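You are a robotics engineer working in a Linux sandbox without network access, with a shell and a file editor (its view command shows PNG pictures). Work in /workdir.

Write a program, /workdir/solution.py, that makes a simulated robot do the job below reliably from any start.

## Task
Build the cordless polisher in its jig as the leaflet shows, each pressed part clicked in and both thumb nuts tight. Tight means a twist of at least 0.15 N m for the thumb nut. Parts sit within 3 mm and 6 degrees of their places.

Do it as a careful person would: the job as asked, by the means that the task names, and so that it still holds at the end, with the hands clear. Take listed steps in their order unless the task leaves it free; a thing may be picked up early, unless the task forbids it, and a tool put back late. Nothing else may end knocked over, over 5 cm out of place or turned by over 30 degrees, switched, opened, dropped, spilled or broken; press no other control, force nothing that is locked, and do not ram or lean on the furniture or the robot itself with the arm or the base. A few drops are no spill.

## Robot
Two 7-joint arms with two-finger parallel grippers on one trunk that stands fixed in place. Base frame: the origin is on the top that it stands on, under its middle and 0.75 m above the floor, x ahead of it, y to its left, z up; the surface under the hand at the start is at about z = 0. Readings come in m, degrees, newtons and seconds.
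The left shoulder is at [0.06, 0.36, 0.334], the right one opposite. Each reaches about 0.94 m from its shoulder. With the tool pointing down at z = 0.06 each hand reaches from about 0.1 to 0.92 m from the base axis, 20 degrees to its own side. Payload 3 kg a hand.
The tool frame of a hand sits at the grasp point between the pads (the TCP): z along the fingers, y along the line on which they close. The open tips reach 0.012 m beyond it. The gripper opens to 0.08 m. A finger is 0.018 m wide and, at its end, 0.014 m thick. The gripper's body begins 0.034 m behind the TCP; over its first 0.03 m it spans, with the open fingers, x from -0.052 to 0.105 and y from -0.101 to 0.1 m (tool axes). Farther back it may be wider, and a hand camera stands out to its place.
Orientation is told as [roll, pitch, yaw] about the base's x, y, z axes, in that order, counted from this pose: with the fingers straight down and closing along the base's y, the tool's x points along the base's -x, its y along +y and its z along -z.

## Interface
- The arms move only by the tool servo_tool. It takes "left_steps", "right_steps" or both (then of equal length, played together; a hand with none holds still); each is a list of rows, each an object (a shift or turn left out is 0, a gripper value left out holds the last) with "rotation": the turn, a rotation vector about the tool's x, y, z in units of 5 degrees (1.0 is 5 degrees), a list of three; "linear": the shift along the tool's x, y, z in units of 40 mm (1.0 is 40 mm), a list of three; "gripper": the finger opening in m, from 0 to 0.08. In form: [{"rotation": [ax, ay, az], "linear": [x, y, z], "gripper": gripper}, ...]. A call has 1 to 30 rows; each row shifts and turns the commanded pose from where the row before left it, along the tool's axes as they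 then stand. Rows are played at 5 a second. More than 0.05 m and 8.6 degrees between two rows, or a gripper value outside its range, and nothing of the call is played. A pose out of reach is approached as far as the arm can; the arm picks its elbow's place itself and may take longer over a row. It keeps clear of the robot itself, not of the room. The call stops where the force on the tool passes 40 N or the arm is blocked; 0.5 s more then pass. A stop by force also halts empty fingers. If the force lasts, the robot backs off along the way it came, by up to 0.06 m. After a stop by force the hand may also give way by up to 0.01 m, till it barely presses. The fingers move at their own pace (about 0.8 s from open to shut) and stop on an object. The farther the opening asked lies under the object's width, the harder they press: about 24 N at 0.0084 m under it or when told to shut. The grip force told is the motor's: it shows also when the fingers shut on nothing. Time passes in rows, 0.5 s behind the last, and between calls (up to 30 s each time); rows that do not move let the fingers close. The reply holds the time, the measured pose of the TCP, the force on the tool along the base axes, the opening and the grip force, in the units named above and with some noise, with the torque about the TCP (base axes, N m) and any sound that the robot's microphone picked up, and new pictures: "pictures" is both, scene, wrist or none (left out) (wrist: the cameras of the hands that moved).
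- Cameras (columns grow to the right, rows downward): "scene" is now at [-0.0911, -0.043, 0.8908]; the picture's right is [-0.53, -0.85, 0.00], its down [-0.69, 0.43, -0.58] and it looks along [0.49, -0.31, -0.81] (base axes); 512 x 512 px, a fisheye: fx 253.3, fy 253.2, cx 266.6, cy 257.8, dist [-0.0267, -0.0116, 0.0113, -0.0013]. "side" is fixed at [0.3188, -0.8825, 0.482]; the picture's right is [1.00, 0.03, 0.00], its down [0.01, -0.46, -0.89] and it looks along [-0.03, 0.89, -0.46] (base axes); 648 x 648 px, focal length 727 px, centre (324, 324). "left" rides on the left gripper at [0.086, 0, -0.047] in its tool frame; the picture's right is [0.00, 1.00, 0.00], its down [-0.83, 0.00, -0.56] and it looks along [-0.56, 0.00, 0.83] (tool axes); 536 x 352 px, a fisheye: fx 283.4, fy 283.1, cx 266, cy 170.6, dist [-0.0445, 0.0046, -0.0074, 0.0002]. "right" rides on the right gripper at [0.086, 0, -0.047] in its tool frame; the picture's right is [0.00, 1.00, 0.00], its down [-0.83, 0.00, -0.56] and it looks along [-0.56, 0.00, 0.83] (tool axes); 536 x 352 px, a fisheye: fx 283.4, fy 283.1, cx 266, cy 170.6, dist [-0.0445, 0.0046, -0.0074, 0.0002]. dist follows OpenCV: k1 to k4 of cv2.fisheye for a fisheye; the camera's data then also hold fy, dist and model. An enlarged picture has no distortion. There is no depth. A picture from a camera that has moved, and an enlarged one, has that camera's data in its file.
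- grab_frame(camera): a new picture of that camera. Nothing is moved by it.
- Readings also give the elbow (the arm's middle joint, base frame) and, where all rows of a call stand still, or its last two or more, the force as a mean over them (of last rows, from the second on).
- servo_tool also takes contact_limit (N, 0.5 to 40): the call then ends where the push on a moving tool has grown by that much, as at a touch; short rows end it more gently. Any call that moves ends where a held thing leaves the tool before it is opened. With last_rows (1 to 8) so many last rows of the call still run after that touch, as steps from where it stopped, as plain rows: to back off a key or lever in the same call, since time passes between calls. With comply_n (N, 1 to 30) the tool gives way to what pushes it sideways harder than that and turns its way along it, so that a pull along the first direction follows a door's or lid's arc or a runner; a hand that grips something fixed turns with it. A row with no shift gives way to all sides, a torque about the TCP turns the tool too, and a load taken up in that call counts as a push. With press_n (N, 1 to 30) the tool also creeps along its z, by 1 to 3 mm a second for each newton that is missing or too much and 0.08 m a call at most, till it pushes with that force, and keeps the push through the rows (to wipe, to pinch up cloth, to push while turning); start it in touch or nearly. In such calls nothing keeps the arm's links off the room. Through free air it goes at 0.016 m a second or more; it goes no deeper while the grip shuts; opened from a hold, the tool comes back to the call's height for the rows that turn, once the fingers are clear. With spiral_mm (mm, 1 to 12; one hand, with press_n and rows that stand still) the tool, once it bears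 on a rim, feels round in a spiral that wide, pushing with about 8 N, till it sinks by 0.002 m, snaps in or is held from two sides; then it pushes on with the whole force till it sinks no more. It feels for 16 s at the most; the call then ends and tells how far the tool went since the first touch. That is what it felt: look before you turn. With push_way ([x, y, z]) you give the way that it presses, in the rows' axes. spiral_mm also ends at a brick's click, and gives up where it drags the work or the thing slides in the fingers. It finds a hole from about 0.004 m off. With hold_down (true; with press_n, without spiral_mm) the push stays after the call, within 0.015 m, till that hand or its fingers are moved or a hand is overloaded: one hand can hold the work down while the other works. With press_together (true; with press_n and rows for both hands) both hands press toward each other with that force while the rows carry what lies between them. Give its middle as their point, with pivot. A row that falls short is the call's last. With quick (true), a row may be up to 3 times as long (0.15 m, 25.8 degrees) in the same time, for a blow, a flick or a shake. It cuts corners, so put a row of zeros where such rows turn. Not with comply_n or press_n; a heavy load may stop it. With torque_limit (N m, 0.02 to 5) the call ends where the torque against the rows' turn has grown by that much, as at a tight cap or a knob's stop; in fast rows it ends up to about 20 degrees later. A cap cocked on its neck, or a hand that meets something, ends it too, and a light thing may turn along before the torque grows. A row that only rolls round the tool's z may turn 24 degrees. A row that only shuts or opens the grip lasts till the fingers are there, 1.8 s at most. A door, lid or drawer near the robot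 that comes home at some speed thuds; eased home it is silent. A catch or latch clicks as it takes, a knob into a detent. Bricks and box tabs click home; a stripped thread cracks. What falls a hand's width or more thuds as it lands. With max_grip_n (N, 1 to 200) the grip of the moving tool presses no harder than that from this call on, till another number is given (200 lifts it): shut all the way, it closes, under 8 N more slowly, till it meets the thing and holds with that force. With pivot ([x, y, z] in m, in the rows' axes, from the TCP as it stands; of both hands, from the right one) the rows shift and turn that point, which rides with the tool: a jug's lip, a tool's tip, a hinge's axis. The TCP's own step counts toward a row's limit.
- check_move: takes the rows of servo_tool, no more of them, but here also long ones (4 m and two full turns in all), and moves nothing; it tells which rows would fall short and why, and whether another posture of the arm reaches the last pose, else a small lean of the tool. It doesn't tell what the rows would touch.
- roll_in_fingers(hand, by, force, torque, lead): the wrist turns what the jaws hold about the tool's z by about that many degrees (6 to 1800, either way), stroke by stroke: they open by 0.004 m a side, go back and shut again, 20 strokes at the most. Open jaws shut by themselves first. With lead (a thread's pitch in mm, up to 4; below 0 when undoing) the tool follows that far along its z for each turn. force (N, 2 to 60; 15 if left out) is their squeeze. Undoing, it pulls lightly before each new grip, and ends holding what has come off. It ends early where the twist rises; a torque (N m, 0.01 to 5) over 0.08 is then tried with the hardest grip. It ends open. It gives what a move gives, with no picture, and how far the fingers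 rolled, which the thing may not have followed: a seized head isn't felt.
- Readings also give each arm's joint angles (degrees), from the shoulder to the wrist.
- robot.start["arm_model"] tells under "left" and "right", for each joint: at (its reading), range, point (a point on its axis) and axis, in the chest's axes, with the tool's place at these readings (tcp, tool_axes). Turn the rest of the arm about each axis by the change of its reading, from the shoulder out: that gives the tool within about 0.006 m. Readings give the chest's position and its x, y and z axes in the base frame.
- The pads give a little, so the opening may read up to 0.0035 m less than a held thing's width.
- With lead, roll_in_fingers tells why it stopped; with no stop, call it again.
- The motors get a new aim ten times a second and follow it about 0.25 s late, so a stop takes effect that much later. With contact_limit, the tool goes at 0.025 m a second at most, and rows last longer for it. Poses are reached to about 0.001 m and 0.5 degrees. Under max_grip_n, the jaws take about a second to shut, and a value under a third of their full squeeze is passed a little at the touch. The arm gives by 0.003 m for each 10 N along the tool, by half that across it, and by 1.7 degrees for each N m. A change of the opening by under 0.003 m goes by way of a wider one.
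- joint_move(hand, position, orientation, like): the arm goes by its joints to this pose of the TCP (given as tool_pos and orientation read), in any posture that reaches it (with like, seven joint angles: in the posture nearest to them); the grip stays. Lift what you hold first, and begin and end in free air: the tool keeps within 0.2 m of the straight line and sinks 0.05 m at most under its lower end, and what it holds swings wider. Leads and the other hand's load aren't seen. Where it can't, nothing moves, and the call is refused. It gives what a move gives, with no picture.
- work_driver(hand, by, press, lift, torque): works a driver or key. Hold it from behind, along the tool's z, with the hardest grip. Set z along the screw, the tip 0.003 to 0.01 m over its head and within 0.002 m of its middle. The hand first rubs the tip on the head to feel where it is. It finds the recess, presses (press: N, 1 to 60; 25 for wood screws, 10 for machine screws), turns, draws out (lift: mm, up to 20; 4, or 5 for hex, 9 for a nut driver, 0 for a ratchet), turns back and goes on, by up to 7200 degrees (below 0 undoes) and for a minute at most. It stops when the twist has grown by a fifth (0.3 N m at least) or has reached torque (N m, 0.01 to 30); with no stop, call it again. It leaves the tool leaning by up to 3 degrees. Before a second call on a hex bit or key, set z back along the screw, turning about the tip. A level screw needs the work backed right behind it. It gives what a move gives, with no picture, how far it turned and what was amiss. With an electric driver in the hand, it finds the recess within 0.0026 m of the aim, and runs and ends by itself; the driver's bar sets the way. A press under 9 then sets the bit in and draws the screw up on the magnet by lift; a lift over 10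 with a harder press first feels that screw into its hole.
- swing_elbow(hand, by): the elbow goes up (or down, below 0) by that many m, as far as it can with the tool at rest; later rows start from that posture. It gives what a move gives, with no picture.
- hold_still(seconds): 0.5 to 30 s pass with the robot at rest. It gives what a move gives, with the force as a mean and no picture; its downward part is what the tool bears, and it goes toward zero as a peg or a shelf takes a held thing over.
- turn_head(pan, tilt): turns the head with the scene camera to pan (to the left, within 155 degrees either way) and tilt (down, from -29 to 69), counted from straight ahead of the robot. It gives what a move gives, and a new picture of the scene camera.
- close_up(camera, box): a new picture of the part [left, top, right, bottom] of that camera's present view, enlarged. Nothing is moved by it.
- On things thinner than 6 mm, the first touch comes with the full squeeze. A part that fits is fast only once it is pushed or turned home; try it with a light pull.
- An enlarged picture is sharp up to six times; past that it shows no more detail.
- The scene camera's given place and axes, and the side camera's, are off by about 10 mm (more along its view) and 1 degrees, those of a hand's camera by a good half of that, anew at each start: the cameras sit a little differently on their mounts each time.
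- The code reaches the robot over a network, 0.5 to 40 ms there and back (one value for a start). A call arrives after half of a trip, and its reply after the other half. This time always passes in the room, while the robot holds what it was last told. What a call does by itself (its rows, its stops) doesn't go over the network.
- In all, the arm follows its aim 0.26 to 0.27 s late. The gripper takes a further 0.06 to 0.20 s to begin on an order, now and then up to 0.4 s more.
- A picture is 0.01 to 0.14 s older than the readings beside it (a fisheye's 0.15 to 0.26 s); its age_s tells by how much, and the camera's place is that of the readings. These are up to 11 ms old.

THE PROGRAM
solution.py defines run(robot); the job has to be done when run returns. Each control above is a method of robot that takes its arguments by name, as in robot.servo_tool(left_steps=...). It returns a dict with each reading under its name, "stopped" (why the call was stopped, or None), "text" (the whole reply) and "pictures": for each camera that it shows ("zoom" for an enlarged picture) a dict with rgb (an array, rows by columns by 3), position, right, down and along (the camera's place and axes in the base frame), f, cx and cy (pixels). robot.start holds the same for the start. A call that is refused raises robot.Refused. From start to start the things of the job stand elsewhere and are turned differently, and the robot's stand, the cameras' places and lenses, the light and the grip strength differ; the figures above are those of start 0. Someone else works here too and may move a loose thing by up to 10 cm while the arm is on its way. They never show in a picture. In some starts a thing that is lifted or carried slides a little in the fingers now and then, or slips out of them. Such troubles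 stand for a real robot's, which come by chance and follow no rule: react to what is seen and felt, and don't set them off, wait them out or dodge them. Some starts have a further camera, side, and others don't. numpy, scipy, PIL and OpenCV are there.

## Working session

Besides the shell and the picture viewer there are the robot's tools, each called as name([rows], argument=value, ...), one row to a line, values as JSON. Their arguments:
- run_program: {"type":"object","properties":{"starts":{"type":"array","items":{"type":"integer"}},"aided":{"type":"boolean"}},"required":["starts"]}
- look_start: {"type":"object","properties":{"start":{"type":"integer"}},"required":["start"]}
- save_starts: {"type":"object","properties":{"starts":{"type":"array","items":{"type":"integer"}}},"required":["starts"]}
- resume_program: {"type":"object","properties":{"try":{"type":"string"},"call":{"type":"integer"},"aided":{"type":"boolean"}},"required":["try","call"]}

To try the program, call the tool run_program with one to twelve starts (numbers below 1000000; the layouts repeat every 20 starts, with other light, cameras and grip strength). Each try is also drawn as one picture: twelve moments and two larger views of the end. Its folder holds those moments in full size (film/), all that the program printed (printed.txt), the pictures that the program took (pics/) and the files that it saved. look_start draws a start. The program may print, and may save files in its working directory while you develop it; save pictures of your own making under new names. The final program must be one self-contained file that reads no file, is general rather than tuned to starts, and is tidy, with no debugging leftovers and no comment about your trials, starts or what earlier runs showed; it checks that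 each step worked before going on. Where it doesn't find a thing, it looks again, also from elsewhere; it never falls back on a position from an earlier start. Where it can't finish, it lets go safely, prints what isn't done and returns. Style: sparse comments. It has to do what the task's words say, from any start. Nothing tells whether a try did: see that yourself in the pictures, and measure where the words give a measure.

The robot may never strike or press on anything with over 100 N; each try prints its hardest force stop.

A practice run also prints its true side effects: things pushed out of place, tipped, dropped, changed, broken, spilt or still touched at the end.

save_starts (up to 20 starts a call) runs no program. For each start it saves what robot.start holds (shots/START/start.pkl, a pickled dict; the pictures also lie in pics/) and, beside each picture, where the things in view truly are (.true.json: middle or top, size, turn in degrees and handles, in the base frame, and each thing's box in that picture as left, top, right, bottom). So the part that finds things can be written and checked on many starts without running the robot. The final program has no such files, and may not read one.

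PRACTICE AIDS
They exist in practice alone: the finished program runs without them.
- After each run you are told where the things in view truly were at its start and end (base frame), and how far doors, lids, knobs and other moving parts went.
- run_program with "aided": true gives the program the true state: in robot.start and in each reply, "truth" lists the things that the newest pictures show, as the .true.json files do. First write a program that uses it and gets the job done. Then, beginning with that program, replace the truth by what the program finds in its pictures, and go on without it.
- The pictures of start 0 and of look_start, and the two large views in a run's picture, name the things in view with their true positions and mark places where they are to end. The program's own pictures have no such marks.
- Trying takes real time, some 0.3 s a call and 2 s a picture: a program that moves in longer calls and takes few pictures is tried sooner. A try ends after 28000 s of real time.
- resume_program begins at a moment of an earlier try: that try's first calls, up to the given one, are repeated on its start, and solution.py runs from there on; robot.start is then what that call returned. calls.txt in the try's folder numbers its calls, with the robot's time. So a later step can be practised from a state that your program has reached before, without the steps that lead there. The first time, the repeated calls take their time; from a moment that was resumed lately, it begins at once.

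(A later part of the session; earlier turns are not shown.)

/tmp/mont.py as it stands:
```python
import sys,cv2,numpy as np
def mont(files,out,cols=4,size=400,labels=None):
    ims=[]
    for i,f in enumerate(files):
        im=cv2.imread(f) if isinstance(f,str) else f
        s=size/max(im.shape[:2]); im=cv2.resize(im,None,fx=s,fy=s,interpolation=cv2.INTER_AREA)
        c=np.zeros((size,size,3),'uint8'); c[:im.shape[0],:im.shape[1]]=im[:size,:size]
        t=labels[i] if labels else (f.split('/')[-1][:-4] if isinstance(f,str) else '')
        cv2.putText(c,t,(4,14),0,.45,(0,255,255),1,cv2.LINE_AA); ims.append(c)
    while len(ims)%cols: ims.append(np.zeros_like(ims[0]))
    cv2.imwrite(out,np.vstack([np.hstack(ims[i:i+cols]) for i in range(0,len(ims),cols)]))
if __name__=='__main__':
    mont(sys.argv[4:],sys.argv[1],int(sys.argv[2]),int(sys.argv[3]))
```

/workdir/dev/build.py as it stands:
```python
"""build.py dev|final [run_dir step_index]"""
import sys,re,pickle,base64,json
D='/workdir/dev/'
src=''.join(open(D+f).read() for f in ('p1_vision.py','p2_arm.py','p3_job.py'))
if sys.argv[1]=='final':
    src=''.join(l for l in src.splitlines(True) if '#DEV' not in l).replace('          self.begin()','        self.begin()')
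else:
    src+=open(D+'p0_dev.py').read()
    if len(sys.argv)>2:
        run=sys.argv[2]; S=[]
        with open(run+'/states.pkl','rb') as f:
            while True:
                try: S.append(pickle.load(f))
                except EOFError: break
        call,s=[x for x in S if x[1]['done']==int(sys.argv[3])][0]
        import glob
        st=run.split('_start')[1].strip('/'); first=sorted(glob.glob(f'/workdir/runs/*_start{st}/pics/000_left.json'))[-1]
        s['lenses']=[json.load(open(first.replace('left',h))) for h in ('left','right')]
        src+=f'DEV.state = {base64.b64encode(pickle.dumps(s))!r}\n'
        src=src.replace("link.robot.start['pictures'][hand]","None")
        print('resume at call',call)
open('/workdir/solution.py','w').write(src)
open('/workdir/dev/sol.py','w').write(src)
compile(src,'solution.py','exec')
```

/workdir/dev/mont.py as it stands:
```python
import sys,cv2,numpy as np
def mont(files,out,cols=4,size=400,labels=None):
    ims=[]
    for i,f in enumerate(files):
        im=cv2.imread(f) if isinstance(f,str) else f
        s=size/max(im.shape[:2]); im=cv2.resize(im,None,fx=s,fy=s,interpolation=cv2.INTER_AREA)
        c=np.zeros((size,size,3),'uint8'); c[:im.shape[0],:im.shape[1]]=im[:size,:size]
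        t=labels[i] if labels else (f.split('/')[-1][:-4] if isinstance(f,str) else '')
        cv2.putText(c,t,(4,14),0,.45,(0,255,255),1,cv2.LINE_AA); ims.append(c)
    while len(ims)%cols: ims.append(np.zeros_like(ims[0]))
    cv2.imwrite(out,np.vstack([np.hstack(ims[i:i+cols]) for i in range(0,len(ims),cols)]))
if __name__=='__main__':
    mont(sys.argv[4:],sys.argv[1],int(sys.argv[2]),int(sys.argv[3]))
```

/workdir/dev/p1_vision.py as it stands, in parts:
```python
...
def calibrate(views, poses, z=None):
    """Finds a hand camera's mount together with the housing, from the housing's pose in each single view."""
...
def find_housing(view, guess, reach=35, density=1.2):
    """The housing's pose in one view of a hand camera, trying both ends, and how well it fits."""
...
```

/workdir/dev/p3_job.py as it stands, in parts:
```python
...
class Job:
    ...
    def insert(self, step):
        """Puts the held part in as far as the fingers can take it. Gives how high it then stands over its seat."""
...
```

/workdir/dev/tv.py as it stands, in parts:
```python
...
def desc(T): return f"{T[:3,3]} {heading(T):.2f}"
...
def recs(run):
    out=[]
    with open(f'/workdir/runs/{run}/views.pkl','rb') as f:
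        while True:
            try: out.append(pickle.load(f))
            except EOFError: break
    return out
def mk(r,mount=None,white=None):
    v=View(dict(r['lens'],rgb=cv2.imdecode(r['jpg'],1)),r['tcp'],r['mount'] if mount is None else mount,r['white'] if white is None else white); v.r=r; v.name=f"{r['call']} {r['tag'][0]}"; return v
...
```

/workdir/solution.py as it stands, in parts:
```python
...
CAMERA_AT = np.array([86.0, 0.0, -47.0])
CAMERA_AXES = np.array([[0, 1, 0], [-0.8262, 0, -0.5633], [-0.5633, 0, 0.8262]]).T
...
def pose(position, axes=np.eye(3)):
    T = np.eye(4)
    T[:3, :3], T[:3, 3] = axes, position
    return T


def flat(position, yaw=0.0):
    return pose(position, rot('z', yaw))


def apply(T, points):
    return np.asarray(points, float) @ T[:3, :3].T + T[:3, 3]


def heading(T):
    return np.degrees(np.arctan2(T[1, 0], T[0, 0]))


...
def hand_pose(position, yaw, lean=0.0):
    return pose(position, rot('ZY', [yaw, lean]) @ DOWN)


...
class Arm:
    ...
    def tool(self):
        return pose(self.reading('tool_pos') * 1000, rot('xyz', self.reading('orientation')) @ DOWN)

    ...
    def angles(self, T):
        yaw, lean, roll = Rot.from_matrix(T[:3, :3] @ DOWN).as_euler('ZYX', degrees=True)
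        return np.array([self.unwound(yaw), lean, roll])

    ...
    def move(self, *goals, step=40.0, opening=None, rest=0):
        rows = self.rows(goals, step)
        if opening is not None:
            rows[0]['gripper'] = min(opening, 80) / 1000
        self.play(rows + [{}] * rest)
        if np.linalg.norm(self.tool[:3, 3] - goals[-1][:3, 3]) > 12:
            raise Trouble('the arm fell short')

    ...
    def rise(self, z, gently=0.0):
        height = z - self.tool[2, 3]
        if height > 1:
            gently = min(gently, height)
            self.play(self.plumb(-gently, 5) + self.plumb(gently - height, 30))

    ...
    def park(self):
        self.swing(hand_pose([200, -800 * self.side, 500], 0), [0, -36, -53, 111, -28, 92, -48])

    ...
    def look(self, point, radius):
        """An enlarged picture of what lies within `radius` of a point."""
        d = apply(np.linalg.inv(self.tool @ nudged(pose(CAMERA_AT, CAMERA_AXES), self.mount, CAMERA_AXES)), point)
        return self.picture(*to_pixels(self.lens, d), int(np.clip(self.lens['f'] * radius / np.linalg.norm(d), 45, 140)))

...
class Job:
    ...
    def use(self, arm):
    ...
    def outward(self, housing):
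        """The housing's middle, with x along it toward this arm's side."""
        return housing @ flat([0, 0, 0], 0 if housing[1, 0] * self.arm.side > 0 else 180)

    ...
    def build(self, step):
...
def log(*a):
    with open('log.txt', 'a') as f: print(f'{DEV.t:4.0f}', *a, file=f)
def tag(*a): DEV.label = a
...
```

```bash
cd /workdir; f(){ grep -v "cal view\|seen {\|settle\|CAL\|plan \|inspect\|floor\|stroke" runs/022_start$1/log.txt | sed -n "$2" | cut -c1-150; }; echo 8; f 8 '/== motor/,/== speed c/p'; f 8 '/== power/,$p' | head -14; echo 10; f 10 '/== top/,/== first/p';  grep -A12 "== power" runs/022_start10/log.txt | cut -c1-150; grep -h "SLID" -B1 runs/022_start*/log.txt | grep hold | cut -c1-150
```

```text
8
 244 == motor call 131
 249    second 0.73 [227.03 280.55   6.  ] 90.01 free z 6.1 TRUE-off [-0.03 -0.55  0.1 ] yaw -90.0 tilt 0
 254    grip [ 0.67 -0.45 -0.01] gap 27.1 27.1
 254    hold 27 0.92 [ 4.35 -0.15  3.34] [ 0.12 15.76 -0.07] TRUE-off [ 0.4  -0.54  0.12] yaw -90.0 tilt 0
 260    hold 1 0.88 [ 0.21 -0.04 -0.09] [ 0.32  0.28 -0.29] TRUE-off [ 0.2  -0.14  0.32] yaw -89.0 tilt 0
 260    housing 0.65 [271.72 -30.04   6.  ] 90.13
 264    entry -4.7 [ 0.7 -0.3 -1.1]
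 264    seat 2.3 [ 0.7 -0.3 -1.1] [-0.03  0.29]
 270    tamp motor 8 0.1 [-1.   1.   0.3]
 271 == switch call 154
 276    second 0.96 [306.86 270.33   6.  ] 90.54 free z 5.7 TRUE-off [ 0.14 -0.33  0.5 ] yaw -90.0 tilt 0
 279    grip [ 0.64  1.87 -0.4 ] gap 23.1 27.1
 279    hold 1 0.93 [-0.96 -0.1   0.59] [ 0.45 -0.25 -0.43] TRUE-off [-0.56 -0.34  0.5 ] yaw -89.0 tilt 0
 282    STOP servo_tool stopped in row 4 (right hand): the held thing left the tool; the commanded pose is now the measured one
 282 TROUBLE stopped in row 4 (right hand): the held thing left the tool; the commanded pose is now the measured one
 290    second 0.97 [306.42 267.99   6.  ] 91.14 free z 5.5 TRUE-off [0.58 0.01 0.5 ] yaw -89.0 tilt 0
 295    grip [-0.52  0.21 -1.3 ] gap 23.4 27.0
 295    hold 1 0.86 [-0.57 -0.11  0.11] [-0.19  0.36 -0.1 ] TRUE-off [0.25 0.03 0.5 ] yaw -89.0 tilt 1
 299    hold 1 0.84 [ 0.31  0.02 -0.15] [-0.04  0.05  0.02] TRUE-off [0.45 0.13 0.09] yaw -90.0 tilt 1
 299    housing 0.68 [271.37 -29.73   6.  ] 90.10
 305    entry -4.2 [-1.  -0.2 -0.2]
 306    *** heard: snap call 188
 306    seat -0.1 [ 0.1 -0.4  3.5] [-0.07  0.3 ]
 310    placed 0.82 [0.45 0.16] 0.15 app 1.00 TRUE-off [ 0.59 -0.27  0.5 ] yaw -90.0 tilt 0
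 310 == speed control call 192
 645 == power button call 389
 650    second 0.48 [ 209.58 -120.13    6.  ] 0.00 free z 5.6 TRUE-off [-0.58  0.13 -0.2 ] yaw -90.0 tilt 0
 655    grip [ 0.22  0.63 -0.4 ] gap 16.1 26.8
 655    hold 27 0.11 [-7.41 -0.09 -1.65] [-0.02 -9.09 -0.  ] TRUE-off [-0.43 -0.42 -0.2 ] yaw -89.0 tilt 0
 660    hold 27 0.94 [6.88 0.09 1.38] [-0.03  8.71 -0.04] TRUE-off [ 0.17 -0.73  0.  ] yaw -15.0 tilt 0
 660    SLID 7.0 8.7
 660    pin 0.87 [0.31 1.27] [271.94 -56.52]
 666    entry -0.9 [0.  0.8 2.1]
 683    SPIRAL -2.2 [ 0.33 -0.66]
 686    *** heard: pop call 411
 686    seat -1.8 [ 0.4 -2.1  1.2] [ 0.43 -3.86]
 693    *** heard: snap call 415
 693    tamp button 8 -3.3 [ 0.8 -0.2  0.4]
 693 TROUBLE the power button is not in its place
10
 309 == top shell call 215
 320    pin 0.99 [-0.08 -0.33] [271.34   0.99]
 321    pin 0.75 [ 0.   -0.36] [ 272.74 -154.04]
 321    studs [271.62 -30.03   6.1 ] 90.52 155.0
 325    second 0.99 [ 315.84 -327.65    6.1 ] 90.50 free z 5.7 TRUE-off [ 0.16  0.65 -0.1 ] yaw -90.0 tilt 0
 330    grip [-0.04 -0.55  0.3 ] gap 55.3 33.8
 330    hold 1 0.96 [ 1.04 -0.28 -0.75] [-0.21  0.07  0.37] TRUE-off [ 0.26  0.64 -0.1 ] yaw -90.0 tilt 0
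 332    STOP servo_tool stopped in row 5 (left hand): the held thing left the tool; the commanded pose is now the measured one
 332 TROUBLE stopped in row 5 (left hand): the held thing left the tool; the commanded pose is now the measured one
 336    pin 0.97 [ 0.06 -0.05] [271.4    0.92]
 338    pin 0.66 [-0.22 -0.07] [ 272.51 -154.1 ]
 338    studs [271.63 -30.09   6.1 ] 90.41 155.0
 346    no grasp [ 317.78 -296.53    6.1 ] -89.69
 388    second 1.0 [ 314.2  -327.62    6.1 ] 91.82 free z 7.0 TRUE-off [ 0.8   0.62 -0.1 ] yaw -89.0 tilt 0
 392    grip [ 0.3   0.12 -0.7 ] gap 55.4 34.1
 392    hold 1 1.0 [ 1.11 -0.31 -0.4 ] [-0.22  0.14  0.55] TRUE-off [-0.5   0.61 -0.1 ] yaw -89.0 tilt 0
 397    hold 1 0.99 [ 0.08 -0.03 -0.  ] [0.04 0.07 0.03] TRUE-off [ 0.27  1.04 -0.3 ] yaw -91.0 tilt 0
 402    *** heard: pop call 291
 402    entry -4.1 [ 0.4  0.  -0.8]
 406    seat 0.0 [0.5 0.4 5.8] [-0.13  0.48]
 410    placed 0.7 [-0.23 -1.14] -0.10 app 1.00 TRUE-off [ 0.37  1.09 -0.1 ] yaw -90.0 tilt 0
 414    *** heard: snap call 299
 414    tamp spindle 10 0.0 [-0.4 -0.7  0.9]
 418    tamp speed 10 0.3 [0.4 0.  0.2]
 423    tamp switch 10 0.4 [-0.1  0.1  0.3]
 424 == first thumb nut call 306
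 672 == power button call 414
 672    plan -165.0 0 31 margin 3 tried 1 room 10.9
 676    inspect [(0.98, '[ 208.47 -119.97    6.1 ] 0.00')] [0.98 0.5 ]
 677    second 0.0 [ 208.47 -119.97    6.1 ] 0.00 free z 6.4 TRUE-off [ 0.53 -0.03 -0.3 ] yaw -90.0 tilt 0
 683    plan -165.0 0 31 margin 3 tried 1 room 6.1
 686    inspect [(0.69, '[ 204.82 -121.5     0.  ] 0.00')] [0.6 0.5]
 687    second 0.0 [ 208.53 -119.84    6.1 ] 0.00 free z 6.2 TRUE-off [ 0.47 -0.16 -0.3 ] yaw -90.0 tilt 0
 690    plan -165.0 0 31 margin 3 tried 1 room 6.1
 692    inspect [(0.66, '[ 205.21 -121.68    0.  ] 0.00')] [0.54 0.49]
 693    second 0.0 [ 208.89 -120.05    6.1 ] 0.00 free z 6.2 TRUE-off [ 0.11  0.05 -0.3 ] yaw -90.0 tilt 0
 696    plan -165.0 0 31 margin 3 tried 1 room 6.1
 698    inspect [(0.65, '[ 204.77 -121.68    0.  ] 0.00')] [0.52 0.41]
 700    second 0.0 [ 208.5  -119.98    6.1 ] 0.00 free z 6.3 TRUE-off [ 0.5  -0.02 -0.3 ] yaw -90.0 tilt 0
 198    hold 27 0.81 [12.86  0.4   2.38] [-0.68 21.48  0.55] TRUE-off [0.2  0.22 0.  ] yaw -121.0 tilt 1
 147    hold 27 0.97 [-0.08 -0.03 -0.94] [-0.13 -3.65  0.08] TRUE-off [ 1.42 -0.64 -0.36] yaw 45.0 tilt 0
 215    hold 27 0.64 [-0.96 -0.18  3.1 ] [ 0.19 -0.05 -0.02] TRUE-off [-0.1  -4.2   5.72] yaw -120.0 tilt 0
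 182    hold 27 0.78 [ 7.81 -0.34  0.12] [ 0.85 19.2  -0.62] TRUE-off [ 0.24  0.58 -0.29] yaw -120.0 tilt 0
 258    hold 1 0.9 [-1.73  0.04  0.97] [ 0.13 -0.78  0.06] TRUE-off [-0.28 -0.09 -0.4 ] yaw -127.0 tilt 0
 169    hold 1 0.81 [-1.78 -0.17  0.79] [ 0.84  1.91 -0.64] TRUE-off [-0.03 -1.15 -0.5 ] yaw -119.0 tilt 0
 660    hold 27 0.94 [6.88 0.09 1.38] [-0.03  8.71 -0.04] TRUE-off [ 0.17 -0.73  0.  ] yaw -15.0 tilt 0
 183    hold 1 0.85 [ 2.47 -0.32 -1.23] [ 0.62  5.82 -0.56] TRUE-off [-0.19  0.19  0.  ] yaw -119.0 tilt 0
 245    hold 27 0.88 [3.83 0.13 2.86] [-0.34 13.17 -0.47] TRUE-off [-0.47 -0.51 -0.46] yaw -90.0 tilt 0
```

```bash
cd /workdir; grep -H "CAL" runs/022_start*/log.txt | sed 's/runs.022_start//;s/.log.txt//' | cut -c1-120; cat > dev/exp.py <<'E'
"""exp.py file : dev build with run() replaced by the file's"""
import sys,subprocess
subprocess.run([sys.executable,'/workdir/dev/build.py','dev']+sys.argv[2:])
s=open('/workdir/solution.py').read()+open(sys.argv[1]).read()
compile(s,'x','exec'); open('/workdir/solution.py','w').write(s)
E
cat > /tmp/x1.py <<'E'

def run(robot):
    job=Job(robot); link=job.link
    for a in job.arms: a.rise(420)
    job.arms[0].park(); arm=job.arms[1]; job.use(arm)
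    guess=flat([272,-30,6],90)
    for u,turn,lean in [(60,-90,0),(-60,0,-22),(60,0,15),(-60,90,0)]*2:
        line=job.outward(guess); target=apply(line,[u,0,12])
        axes=hand_pose(target,heading(line)+turn*arm.side,lean)[:3,:3]
        goal=pose(target-axes@(CAMERA_AT+185*CAMERA_AXES[:,2]),axes)
        arm.move(goal,rest=2)
        for k in range(3):
            t0=arm.tool
            tag('cal',k); v=arm.look(target,78)
            log(k,(t0-goal)[:3,3],(arm.tool-t0)[:3,3],arm.angles(arm.tool),np.array(v.lens['position'])*1000-v.given[:3,3],Rot.from_matrix(v.tool[:3,:3]@arm.tool[:3,:3].T).as_rotvec(degrees=True))
            if k<2: link('hold_still',seconds=.5+k*1.5)
    log(link.reply['text'])
E
python dev/exp.py /tmp/x1.py
```

```text
10:  29 CAL left [-3.74 -8.12  9.2  -0.19 -0.2   0.  ] [271.66 -30.19   5.23] 90.39 [0.9  0.77 0.82 0.9 ]
10:  40 CAL left [-3.78 -7.1   8.43 -0.04 -0.18  0.  ] [271.67 -30.22   6.1 ] 90.41 [0.88 0.75 0.82 0.92]
10: 104 CAL right [ 1.88  5.75  8.18 -0.4  -0.03 -0.01] [271.74 -29.99   6.1 ] 90.06 [0.88 0.87 0.79 0.94]
11:  29 CAL left [ 2.88 -2.4  -6.06  0.07  0.39 -0.47] [271.68 -30.4    6.42] 90.05 [0.89 0.81 0.84 0.81]
11:  40 CAL left [ 2.94 -3.31 -5.36 -0.09  0.38 -0.43] [271.69 -30.36   5.8 ] 90.01 [0.9  0.8  0.82 0.88]
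11: 106 CAL right [ 3.74  0.84 -6.98 -0.01 -0.27 -0.4 ] [271.77 -30.35   5.8 ] 90.06 [0.87 0.79 0.85 0.9 ]
12:  30 CAL left [ 0.15  0.65  4.2  -0.22 -0.63  0.36] [271.76 -29.88   6.01] 89.93 [0.89 0.72 0.8  0.9 ]
12:  41 CAL left [ 0.14  0.75  4.11 -0.2  -0.63  0.36] [271.76 -29.88   6.1 ] 89.92 [0.88 0.72 0.8  0.89]
12: 105 CAL right [-3.57  4.72 -3.68  0.64  0.15 -0.18] [271.05 -29.76   6.1 ] 90.07 [0.81 0.58 0.8  0.73]
5:  29 CAL left [-2.89  2.49  6.93  0.38 -0.21 -0.14] [271.61 -30.08   6.2 ] 89.87 [0.85 0.78 0.8  0.89]
5:  40 CAL left [-2.88  2.25  7.11  0.34 -0.22 -0.14] [271.61 -30.07   6.  ] 89.87 [0.85 0.77 0.8  0.89]
5: 105 CAL right [ 3.42  6.65 -7.56  0.16  0.12  0.24] [271.54 -30.42   6.  ] 90.17 [0.88 0.77 0.58 0.92]
6:  29 CAL left [-7.73 -3.4   2.56  0.43 -0.27  0.22] [272.1  -30.12   4.46] 90.18 [0.94 0.7  0.9  0.95]
6:  41 CAL left [-7.65 -2.75  1.13  0.32 -0.29  0.19] [272.09 -30.13   6.2 ] 90.20 [0.94 0.79 0.64 0.94]
6: 104 CAL right [-4.28  3.48 -1.15 -0.26 -0.52 -0.3 ] [272.07 -30.12   6.2 ] 90.07 [0.9  0.79 0.87 0.96]
7:  29 CAL left [ -0.89  -1.1  -12.47   0.01  -0.12  -0.07] [271.79 -30.06   6.23] 89.97 [0.93 0.8  0.91 0.95]
7:  41 CAL left [ -0.9   -1.14 -12.44   0.    -0.12  -0.07] [271.79 -30.06   6.2 ] 89.97 [0.93 0.8  0.91 0.96]
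7: 106 CAL right [-7.52  3.61  6.69 -0.38 -0.   -0.51] [271.33 -29.25   6.2 ] 90.13 [0.78 0.77 0.86 0.67]
8:  29 CAL left [-3.6  -2.06  2.99  0.06 -0.35 -0.37] [271.79 -29.84   5.17] 90.03 [0.93 0.74 0.83 0.96]
8:  40 CAL left [-3.66 -1.53  2.31  0.07 -0.33 -0.38] [271.79 -29.84   6.  ] 90.04 [0.93 0.69 0.8  0.96]
8: 104 CAL right [  1.48  -0.13 -13.13   0.36  -0.15  -0.02] [271.83 -29.73   6.  ] 90.07 [0.92 0.77 0.82 0.93]
9:  28 CAL left [ -4.81   0.38 -15.44   0.13  -0.26  -0.07] [271.68 -30.18   6.74] 89.99 [0.82 0.72 0.9  0.7 ]
9:  40 CAL left [ -4.78  -0.2  -15.01   0.02  -0.26  -0.07] [271.72 -30.14   6.4 ] 89.98 [0.81 0.7  0.89 0.75]
9: 106 CAL right [-5.9   2.64  2.68  0.29  0.53 -0.41] [271.9  -29.92   6.4 ] 90.10 [0.92 0.79 0.9  0.9 ]
```

run_program(starts=[12])

```text
start 12: the program ran to its end; ended at 66 s after 52 calls; force stops 0; side effects: none; picture: runs/023_start12/film.png
truly, at the start (base frame, m): ball bearing middle [0.307, 0.155, 0.012], turned -90.0 degrees; spindle bush middle [0.227, 0.215, 0.012], turned -90.0 degrees; motor middle [0.227, 0.285, 0.017], turned -90.0 degrees; battery pack middle [0.302, 0.355, 0.016], turned -90.0 degrees; top shell middle [0.316, -0.327, 0.018], turned -90.0 degrees; balance ring middle [0.227, 0.355, 0.012], turned -90.0 degrees; geared spindle middle [0.232, 0.155, 0.035], turned -90.0 degrees; speed control middle [0.307, 0.215, 0.028], turned -90.0 degrees; switch middle [0.307, 0.27, 0.028], turned -90.0 degrees; thumb nut middle [0.227, -0.21, 0.012], turned -90.0 degrees; thumb nut middle [0.227, -0.265, 0.012], turned -90.0 degrees; speed wheel middle [0.209, 0.06, 0.012], turned -90.0 degrees; power button middle [0.209, -0.12, 0.012], turned -90.0 degrees; backing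 plate middle [0.23, -0.345, 0.02], turned -90.0 degrees; polishing pad middle [0.23, -0.43, 0.017], turned -90.0 degrees; white helmet right vent slider middle [0.702, -0.182, 0.246], slid to -0.0 (shut 0.0, open 0.009)
truly, at the end (base frame, m): ball bearing middle [0.307, 0.155, 0.012], turned -90.0 degrees; spindle bush middle [0.227, 0.215, 0.012], turned -90.0 degrees; motor middle [0.227, 0.285, 0.017], turned -90.0 degrees; battery pack middle [0.302, 0.355, 0.016], turned -90.0 degrees; top shell middle [0.316, -0.327, 0.018], turned -90.0 degrees; balance ring middle [0.227, 0.355, 0.012], turned -90.0 degrees; geared spindle middle [0.232, 0.155, 0.035], turned -90.0 degrees; speed control middle [0.307, 0.215, 0.028], turned -90.0 degrees; switch middle [0.307, 0.27, 0.028], turned -90.0 degrees; thumb nut middle [0.227, -0.21, 0.012], turned -90.0 degrees; thumb nut middle [0.227, -0.265, 0.012], turned -90.0 degrees; speed wheel middle [0.209, 0.06, 0.012], turned -90.0 degrees; power button middle [0.209, -0.12, 0.012], turned -90.0 degrees; backing plate middle [0.23, -0.345, 0.02], turned -90.0 degrees; polishing pad middle [0.23, -0.43, 0.017], turned -90.0 degrees; polisher housing middle [0.272, -0.03, 0.03], turned -90.0 degrees
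truly, parts that move: white helmet right vent slider slides from 0 (shut) to 9 (open) mm: -0 at the start, -0 to -0 on the way, -0 at the end
```

```bash
cd /workdir; cat runs/023_start12/log.txt | cut -c1-200; cat > /tmp/t12.py <<'E'
import sys; sys.path.insert(0,'/workdir/dev')
from tv import *
R=recs('023_start12')
for k in range(3):
  V=[mk(r,np.zeros(6)) for r in R if r['tag'][1]==k]; F=[find_housing(v,flat([272,-30,5],90)) for v in V]
  print(k,*[np.r_[f[0][:3,3],f[1]] for f in F],sep='\n   ')
  for sl in (slice(0,4),slice(4,8)):
    m,T,q=calibrate(V[sl],[f[0] for f in F[sl]]); print(k,m,desc(T),np.array(q))
E
python /tmp/t12.py
```

```text
  11 0 [ 2.41 -2.3   0.25] [0. 0. 0.] [-0.3  0.1 -0.1] [ 0.85 -0.04  0.25] [-0.   0.2 -0. ]
  12 1 [ 2.41 -2.3   0.25] [0. 0. 0.] [-0.3  0.1 -0.1] [0.95 0.   0.35] [-0.01  0.2   0.03]
  15 2 [ 2.41 -2.3   0.25] [0. 0. 0.] [-0.3  0.1 -0.1] [0.95 0.   0.35] [-0.01  0.2   0.03]
  19 0 [-2.3   4.24  1.88] [0. 0. 0.] [ 90.1 -21.7  -0.2] [ 0.57 -0.23  0.67] [-0.04  0.07  0.06]
  20 1 [-2.2   4.34  1.88] [0. 0. 0.] [ 90.1 -21.7  -0.3] [ 0.52 -0.23  0.66] [-0.04  0.15  0.07]
  22 2 [-2.2   4.34  1.88] [0. 0. 0.] [ 90.1 -21.7  -0.2] [ 0.52 -0.23  0.66] [-0.04  0.06  0.04]
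  25 0 [ 1.   -2.21  0.25] [0. 0. 0.] [90.  14.7  0.3] [0.53 0.45 0.22] [-0.    0.09  0.02]
  26 1 [ 1.2  -2.31  0.35] [0. 0. 0.] [90.  14.6  0.3] [0.46 0.43 0.19] [-0.04  0.07  0.01]
  28 2 [ 1.2  -2.31  0.35] [0. 0. 0.] [90.  14.6  0.3] [0.45 0.43 0.19] [-0.04  0.07  0.01]
  32 0 [-0.91  0.3  -0.85] [0. 0. 0.] [180.2   0.3   0.3] [0.42 0.09 0.71] [0.04 0.04 0.06]
  33 1 [-0.91  0.3  -0.85] [0. 0. 0.] [180.2   0.3   0.3] [0.43 0.11 0.7 ] [0.03 0.03 0.05]
  35 2 [-0.91  0.3  -0.85] [0. 0. 0.] [180.2   0.3   0.3] [0.43 0.12 0.7 ] [0.03 0.03 0.04]
  41 0 [0.51 0.7  0.65] [0. 0. 0.] [ 0.1  0.1 -0. ] [ 0.86 -0.06  0.17] [0.03 0.19 0.04]
  42 1 [0.51 0.6  0.65] [0. 0. 0.] [ 0.1  0.1 -0. ] [ 0.77 -0.    0.18] [0.03 0.18 0.08]
  44 2 [0.51 0.6  0.65] [0. 0. 0.] [ 0.1  0.1 -0. ] [ 0.86 -0.01  0.18] [0.03 0.18 0.08]
  50 0 [-2.5  -2.06  2.18] [0. 0. 0.] [ 90.  -22.3  -0.1] [0.71 0.29 0.46] [-0.06  0.1   0.03]
  51 1 [-2.5  -1.96  2.18] [0. 0. 0.] [ 90.  -22.3  -0.1] [0.83 0.28 0.42] [-0.08  0.1   0.02]
  53 2 [-2.5  -1.96  2.18] [0. 0. 0.] [ 90.  -22.3  -0.1] [0.83 0.28 0.43] [-0.07  0.1   0.02]
  56 0 [ 1.    2.49 -3.95] [0. 0. 0.] [89.9 15.3  0. ] [0.75 0.16 0.28] [-0.08  0.14  0.01]
  57 1 [ 1.1   2.39 -3.95] [0. 0. 0.] [89.9 15.3  0. ] [0.75 0.11 0.44] [-0.03  0.14  0.01]
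  59 2 [ 1.1   2.39 -3.95] [0. 0. 0.] [89.8 15.3  0. ] [0.75 0.11 0.34] [-0.03  0.14  0.1 ]
  63 0 [-0.01 -1.1  -0.95] [0. 0. 0.] [180.   -0.1  -0.1] [ 0.63 -0.11  0.65] [ 0.01 -0.    0.01]
  64 1 [-0.01 -1.1  -1.05] [0. 0. 0.] [179.9  -0.1  -0.1] [ 0.52 -0.09  0.65] [-0.    0.    0.08]
  66 2 [-0.01 -1.1  -0.95] [0. 0. 0.] [179.9  -0.1  -0.1] [ 0.63 -0.08  0.65] [ 0.   -0.    0.08]
  66 1.91 times; it has an f, cx and cy of its own
0
   [271.67 -26.1    2.43   0.86]
   [268.35 -28.08   3.04   0.75]
   [268.19 -30.4    2.48   0.82]
   [271.93 -33.7    2.52   0.92]
   [272.   -26.27   2.3    0.82]
   [268.3  -28.37   3.2    0.75]
   [268.13 -30.6    2.24   0.83]
   [271.86 -33.59   2.44   0.93]
0 [-4.09  3.36 -3.3   0.4   0.13 -0.18] [271.82 -29.78   6.2 ] 90.11 [0.83 0.74 0.75 0.9 ]
0 [-4.07  3.29 -3.08  0.4   0.12 -0.11] [271.83 -29.87   6.08] 90.03 [0.82 0.75 0.84 0.92]
1
   [271.61 -26.19   2.26   0.83]
   [268.3  -28.07   3.07   0.73]
   [268.2  -30.68   2.49   0.83]
   [271.85 -33.68   2.68   0.89]
   [271.89 -26.32   2.4    0.83]
   [267.93 -28.45   3.16   0.75]
   [268.16 -30.7    2.39   0.81]
   [271.76 -33.5    2.5    0.96]
1 [-3.69  3.7  -3.58  0.42  0.05 -0.13] [271.72 -29.81   6.55] 90.06 [0.81 0.73 0.82 0.85]
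1 [-3.53  3.39 -3.01  0.39 -0.05  0.06] [271.74 -29.84   6.08] 89.88 [0.82 0.74 0.82 0.95]
2
   [271.59 -26.18   2.27   0.82]
   [268.29 -28.09   3.06   0.73]
   [268.21 -30.64   2.45   0.83]
   [271.85 -33.67   2.68   0.89]
   [271.9  -26.3    2.37   0.83]
   [267.94 -28.46   3.15   0.74]
   [268.13 -30.69   2.4    0.81]
   [271.73 -33.52   2.56   0.95]
2 [-3.68  3.67 -3.55  0.42  0.05 -0.12] [271.72 -29.8    6.53] 90.05 [0.81 0.73 0.82 0.85]
2 [-3.5   3.31 -2.96  0.38 -0.05  0.05] [271.72 -29.86   6.08] 89.89 [0.83 0.74 0.81 0.94]
```

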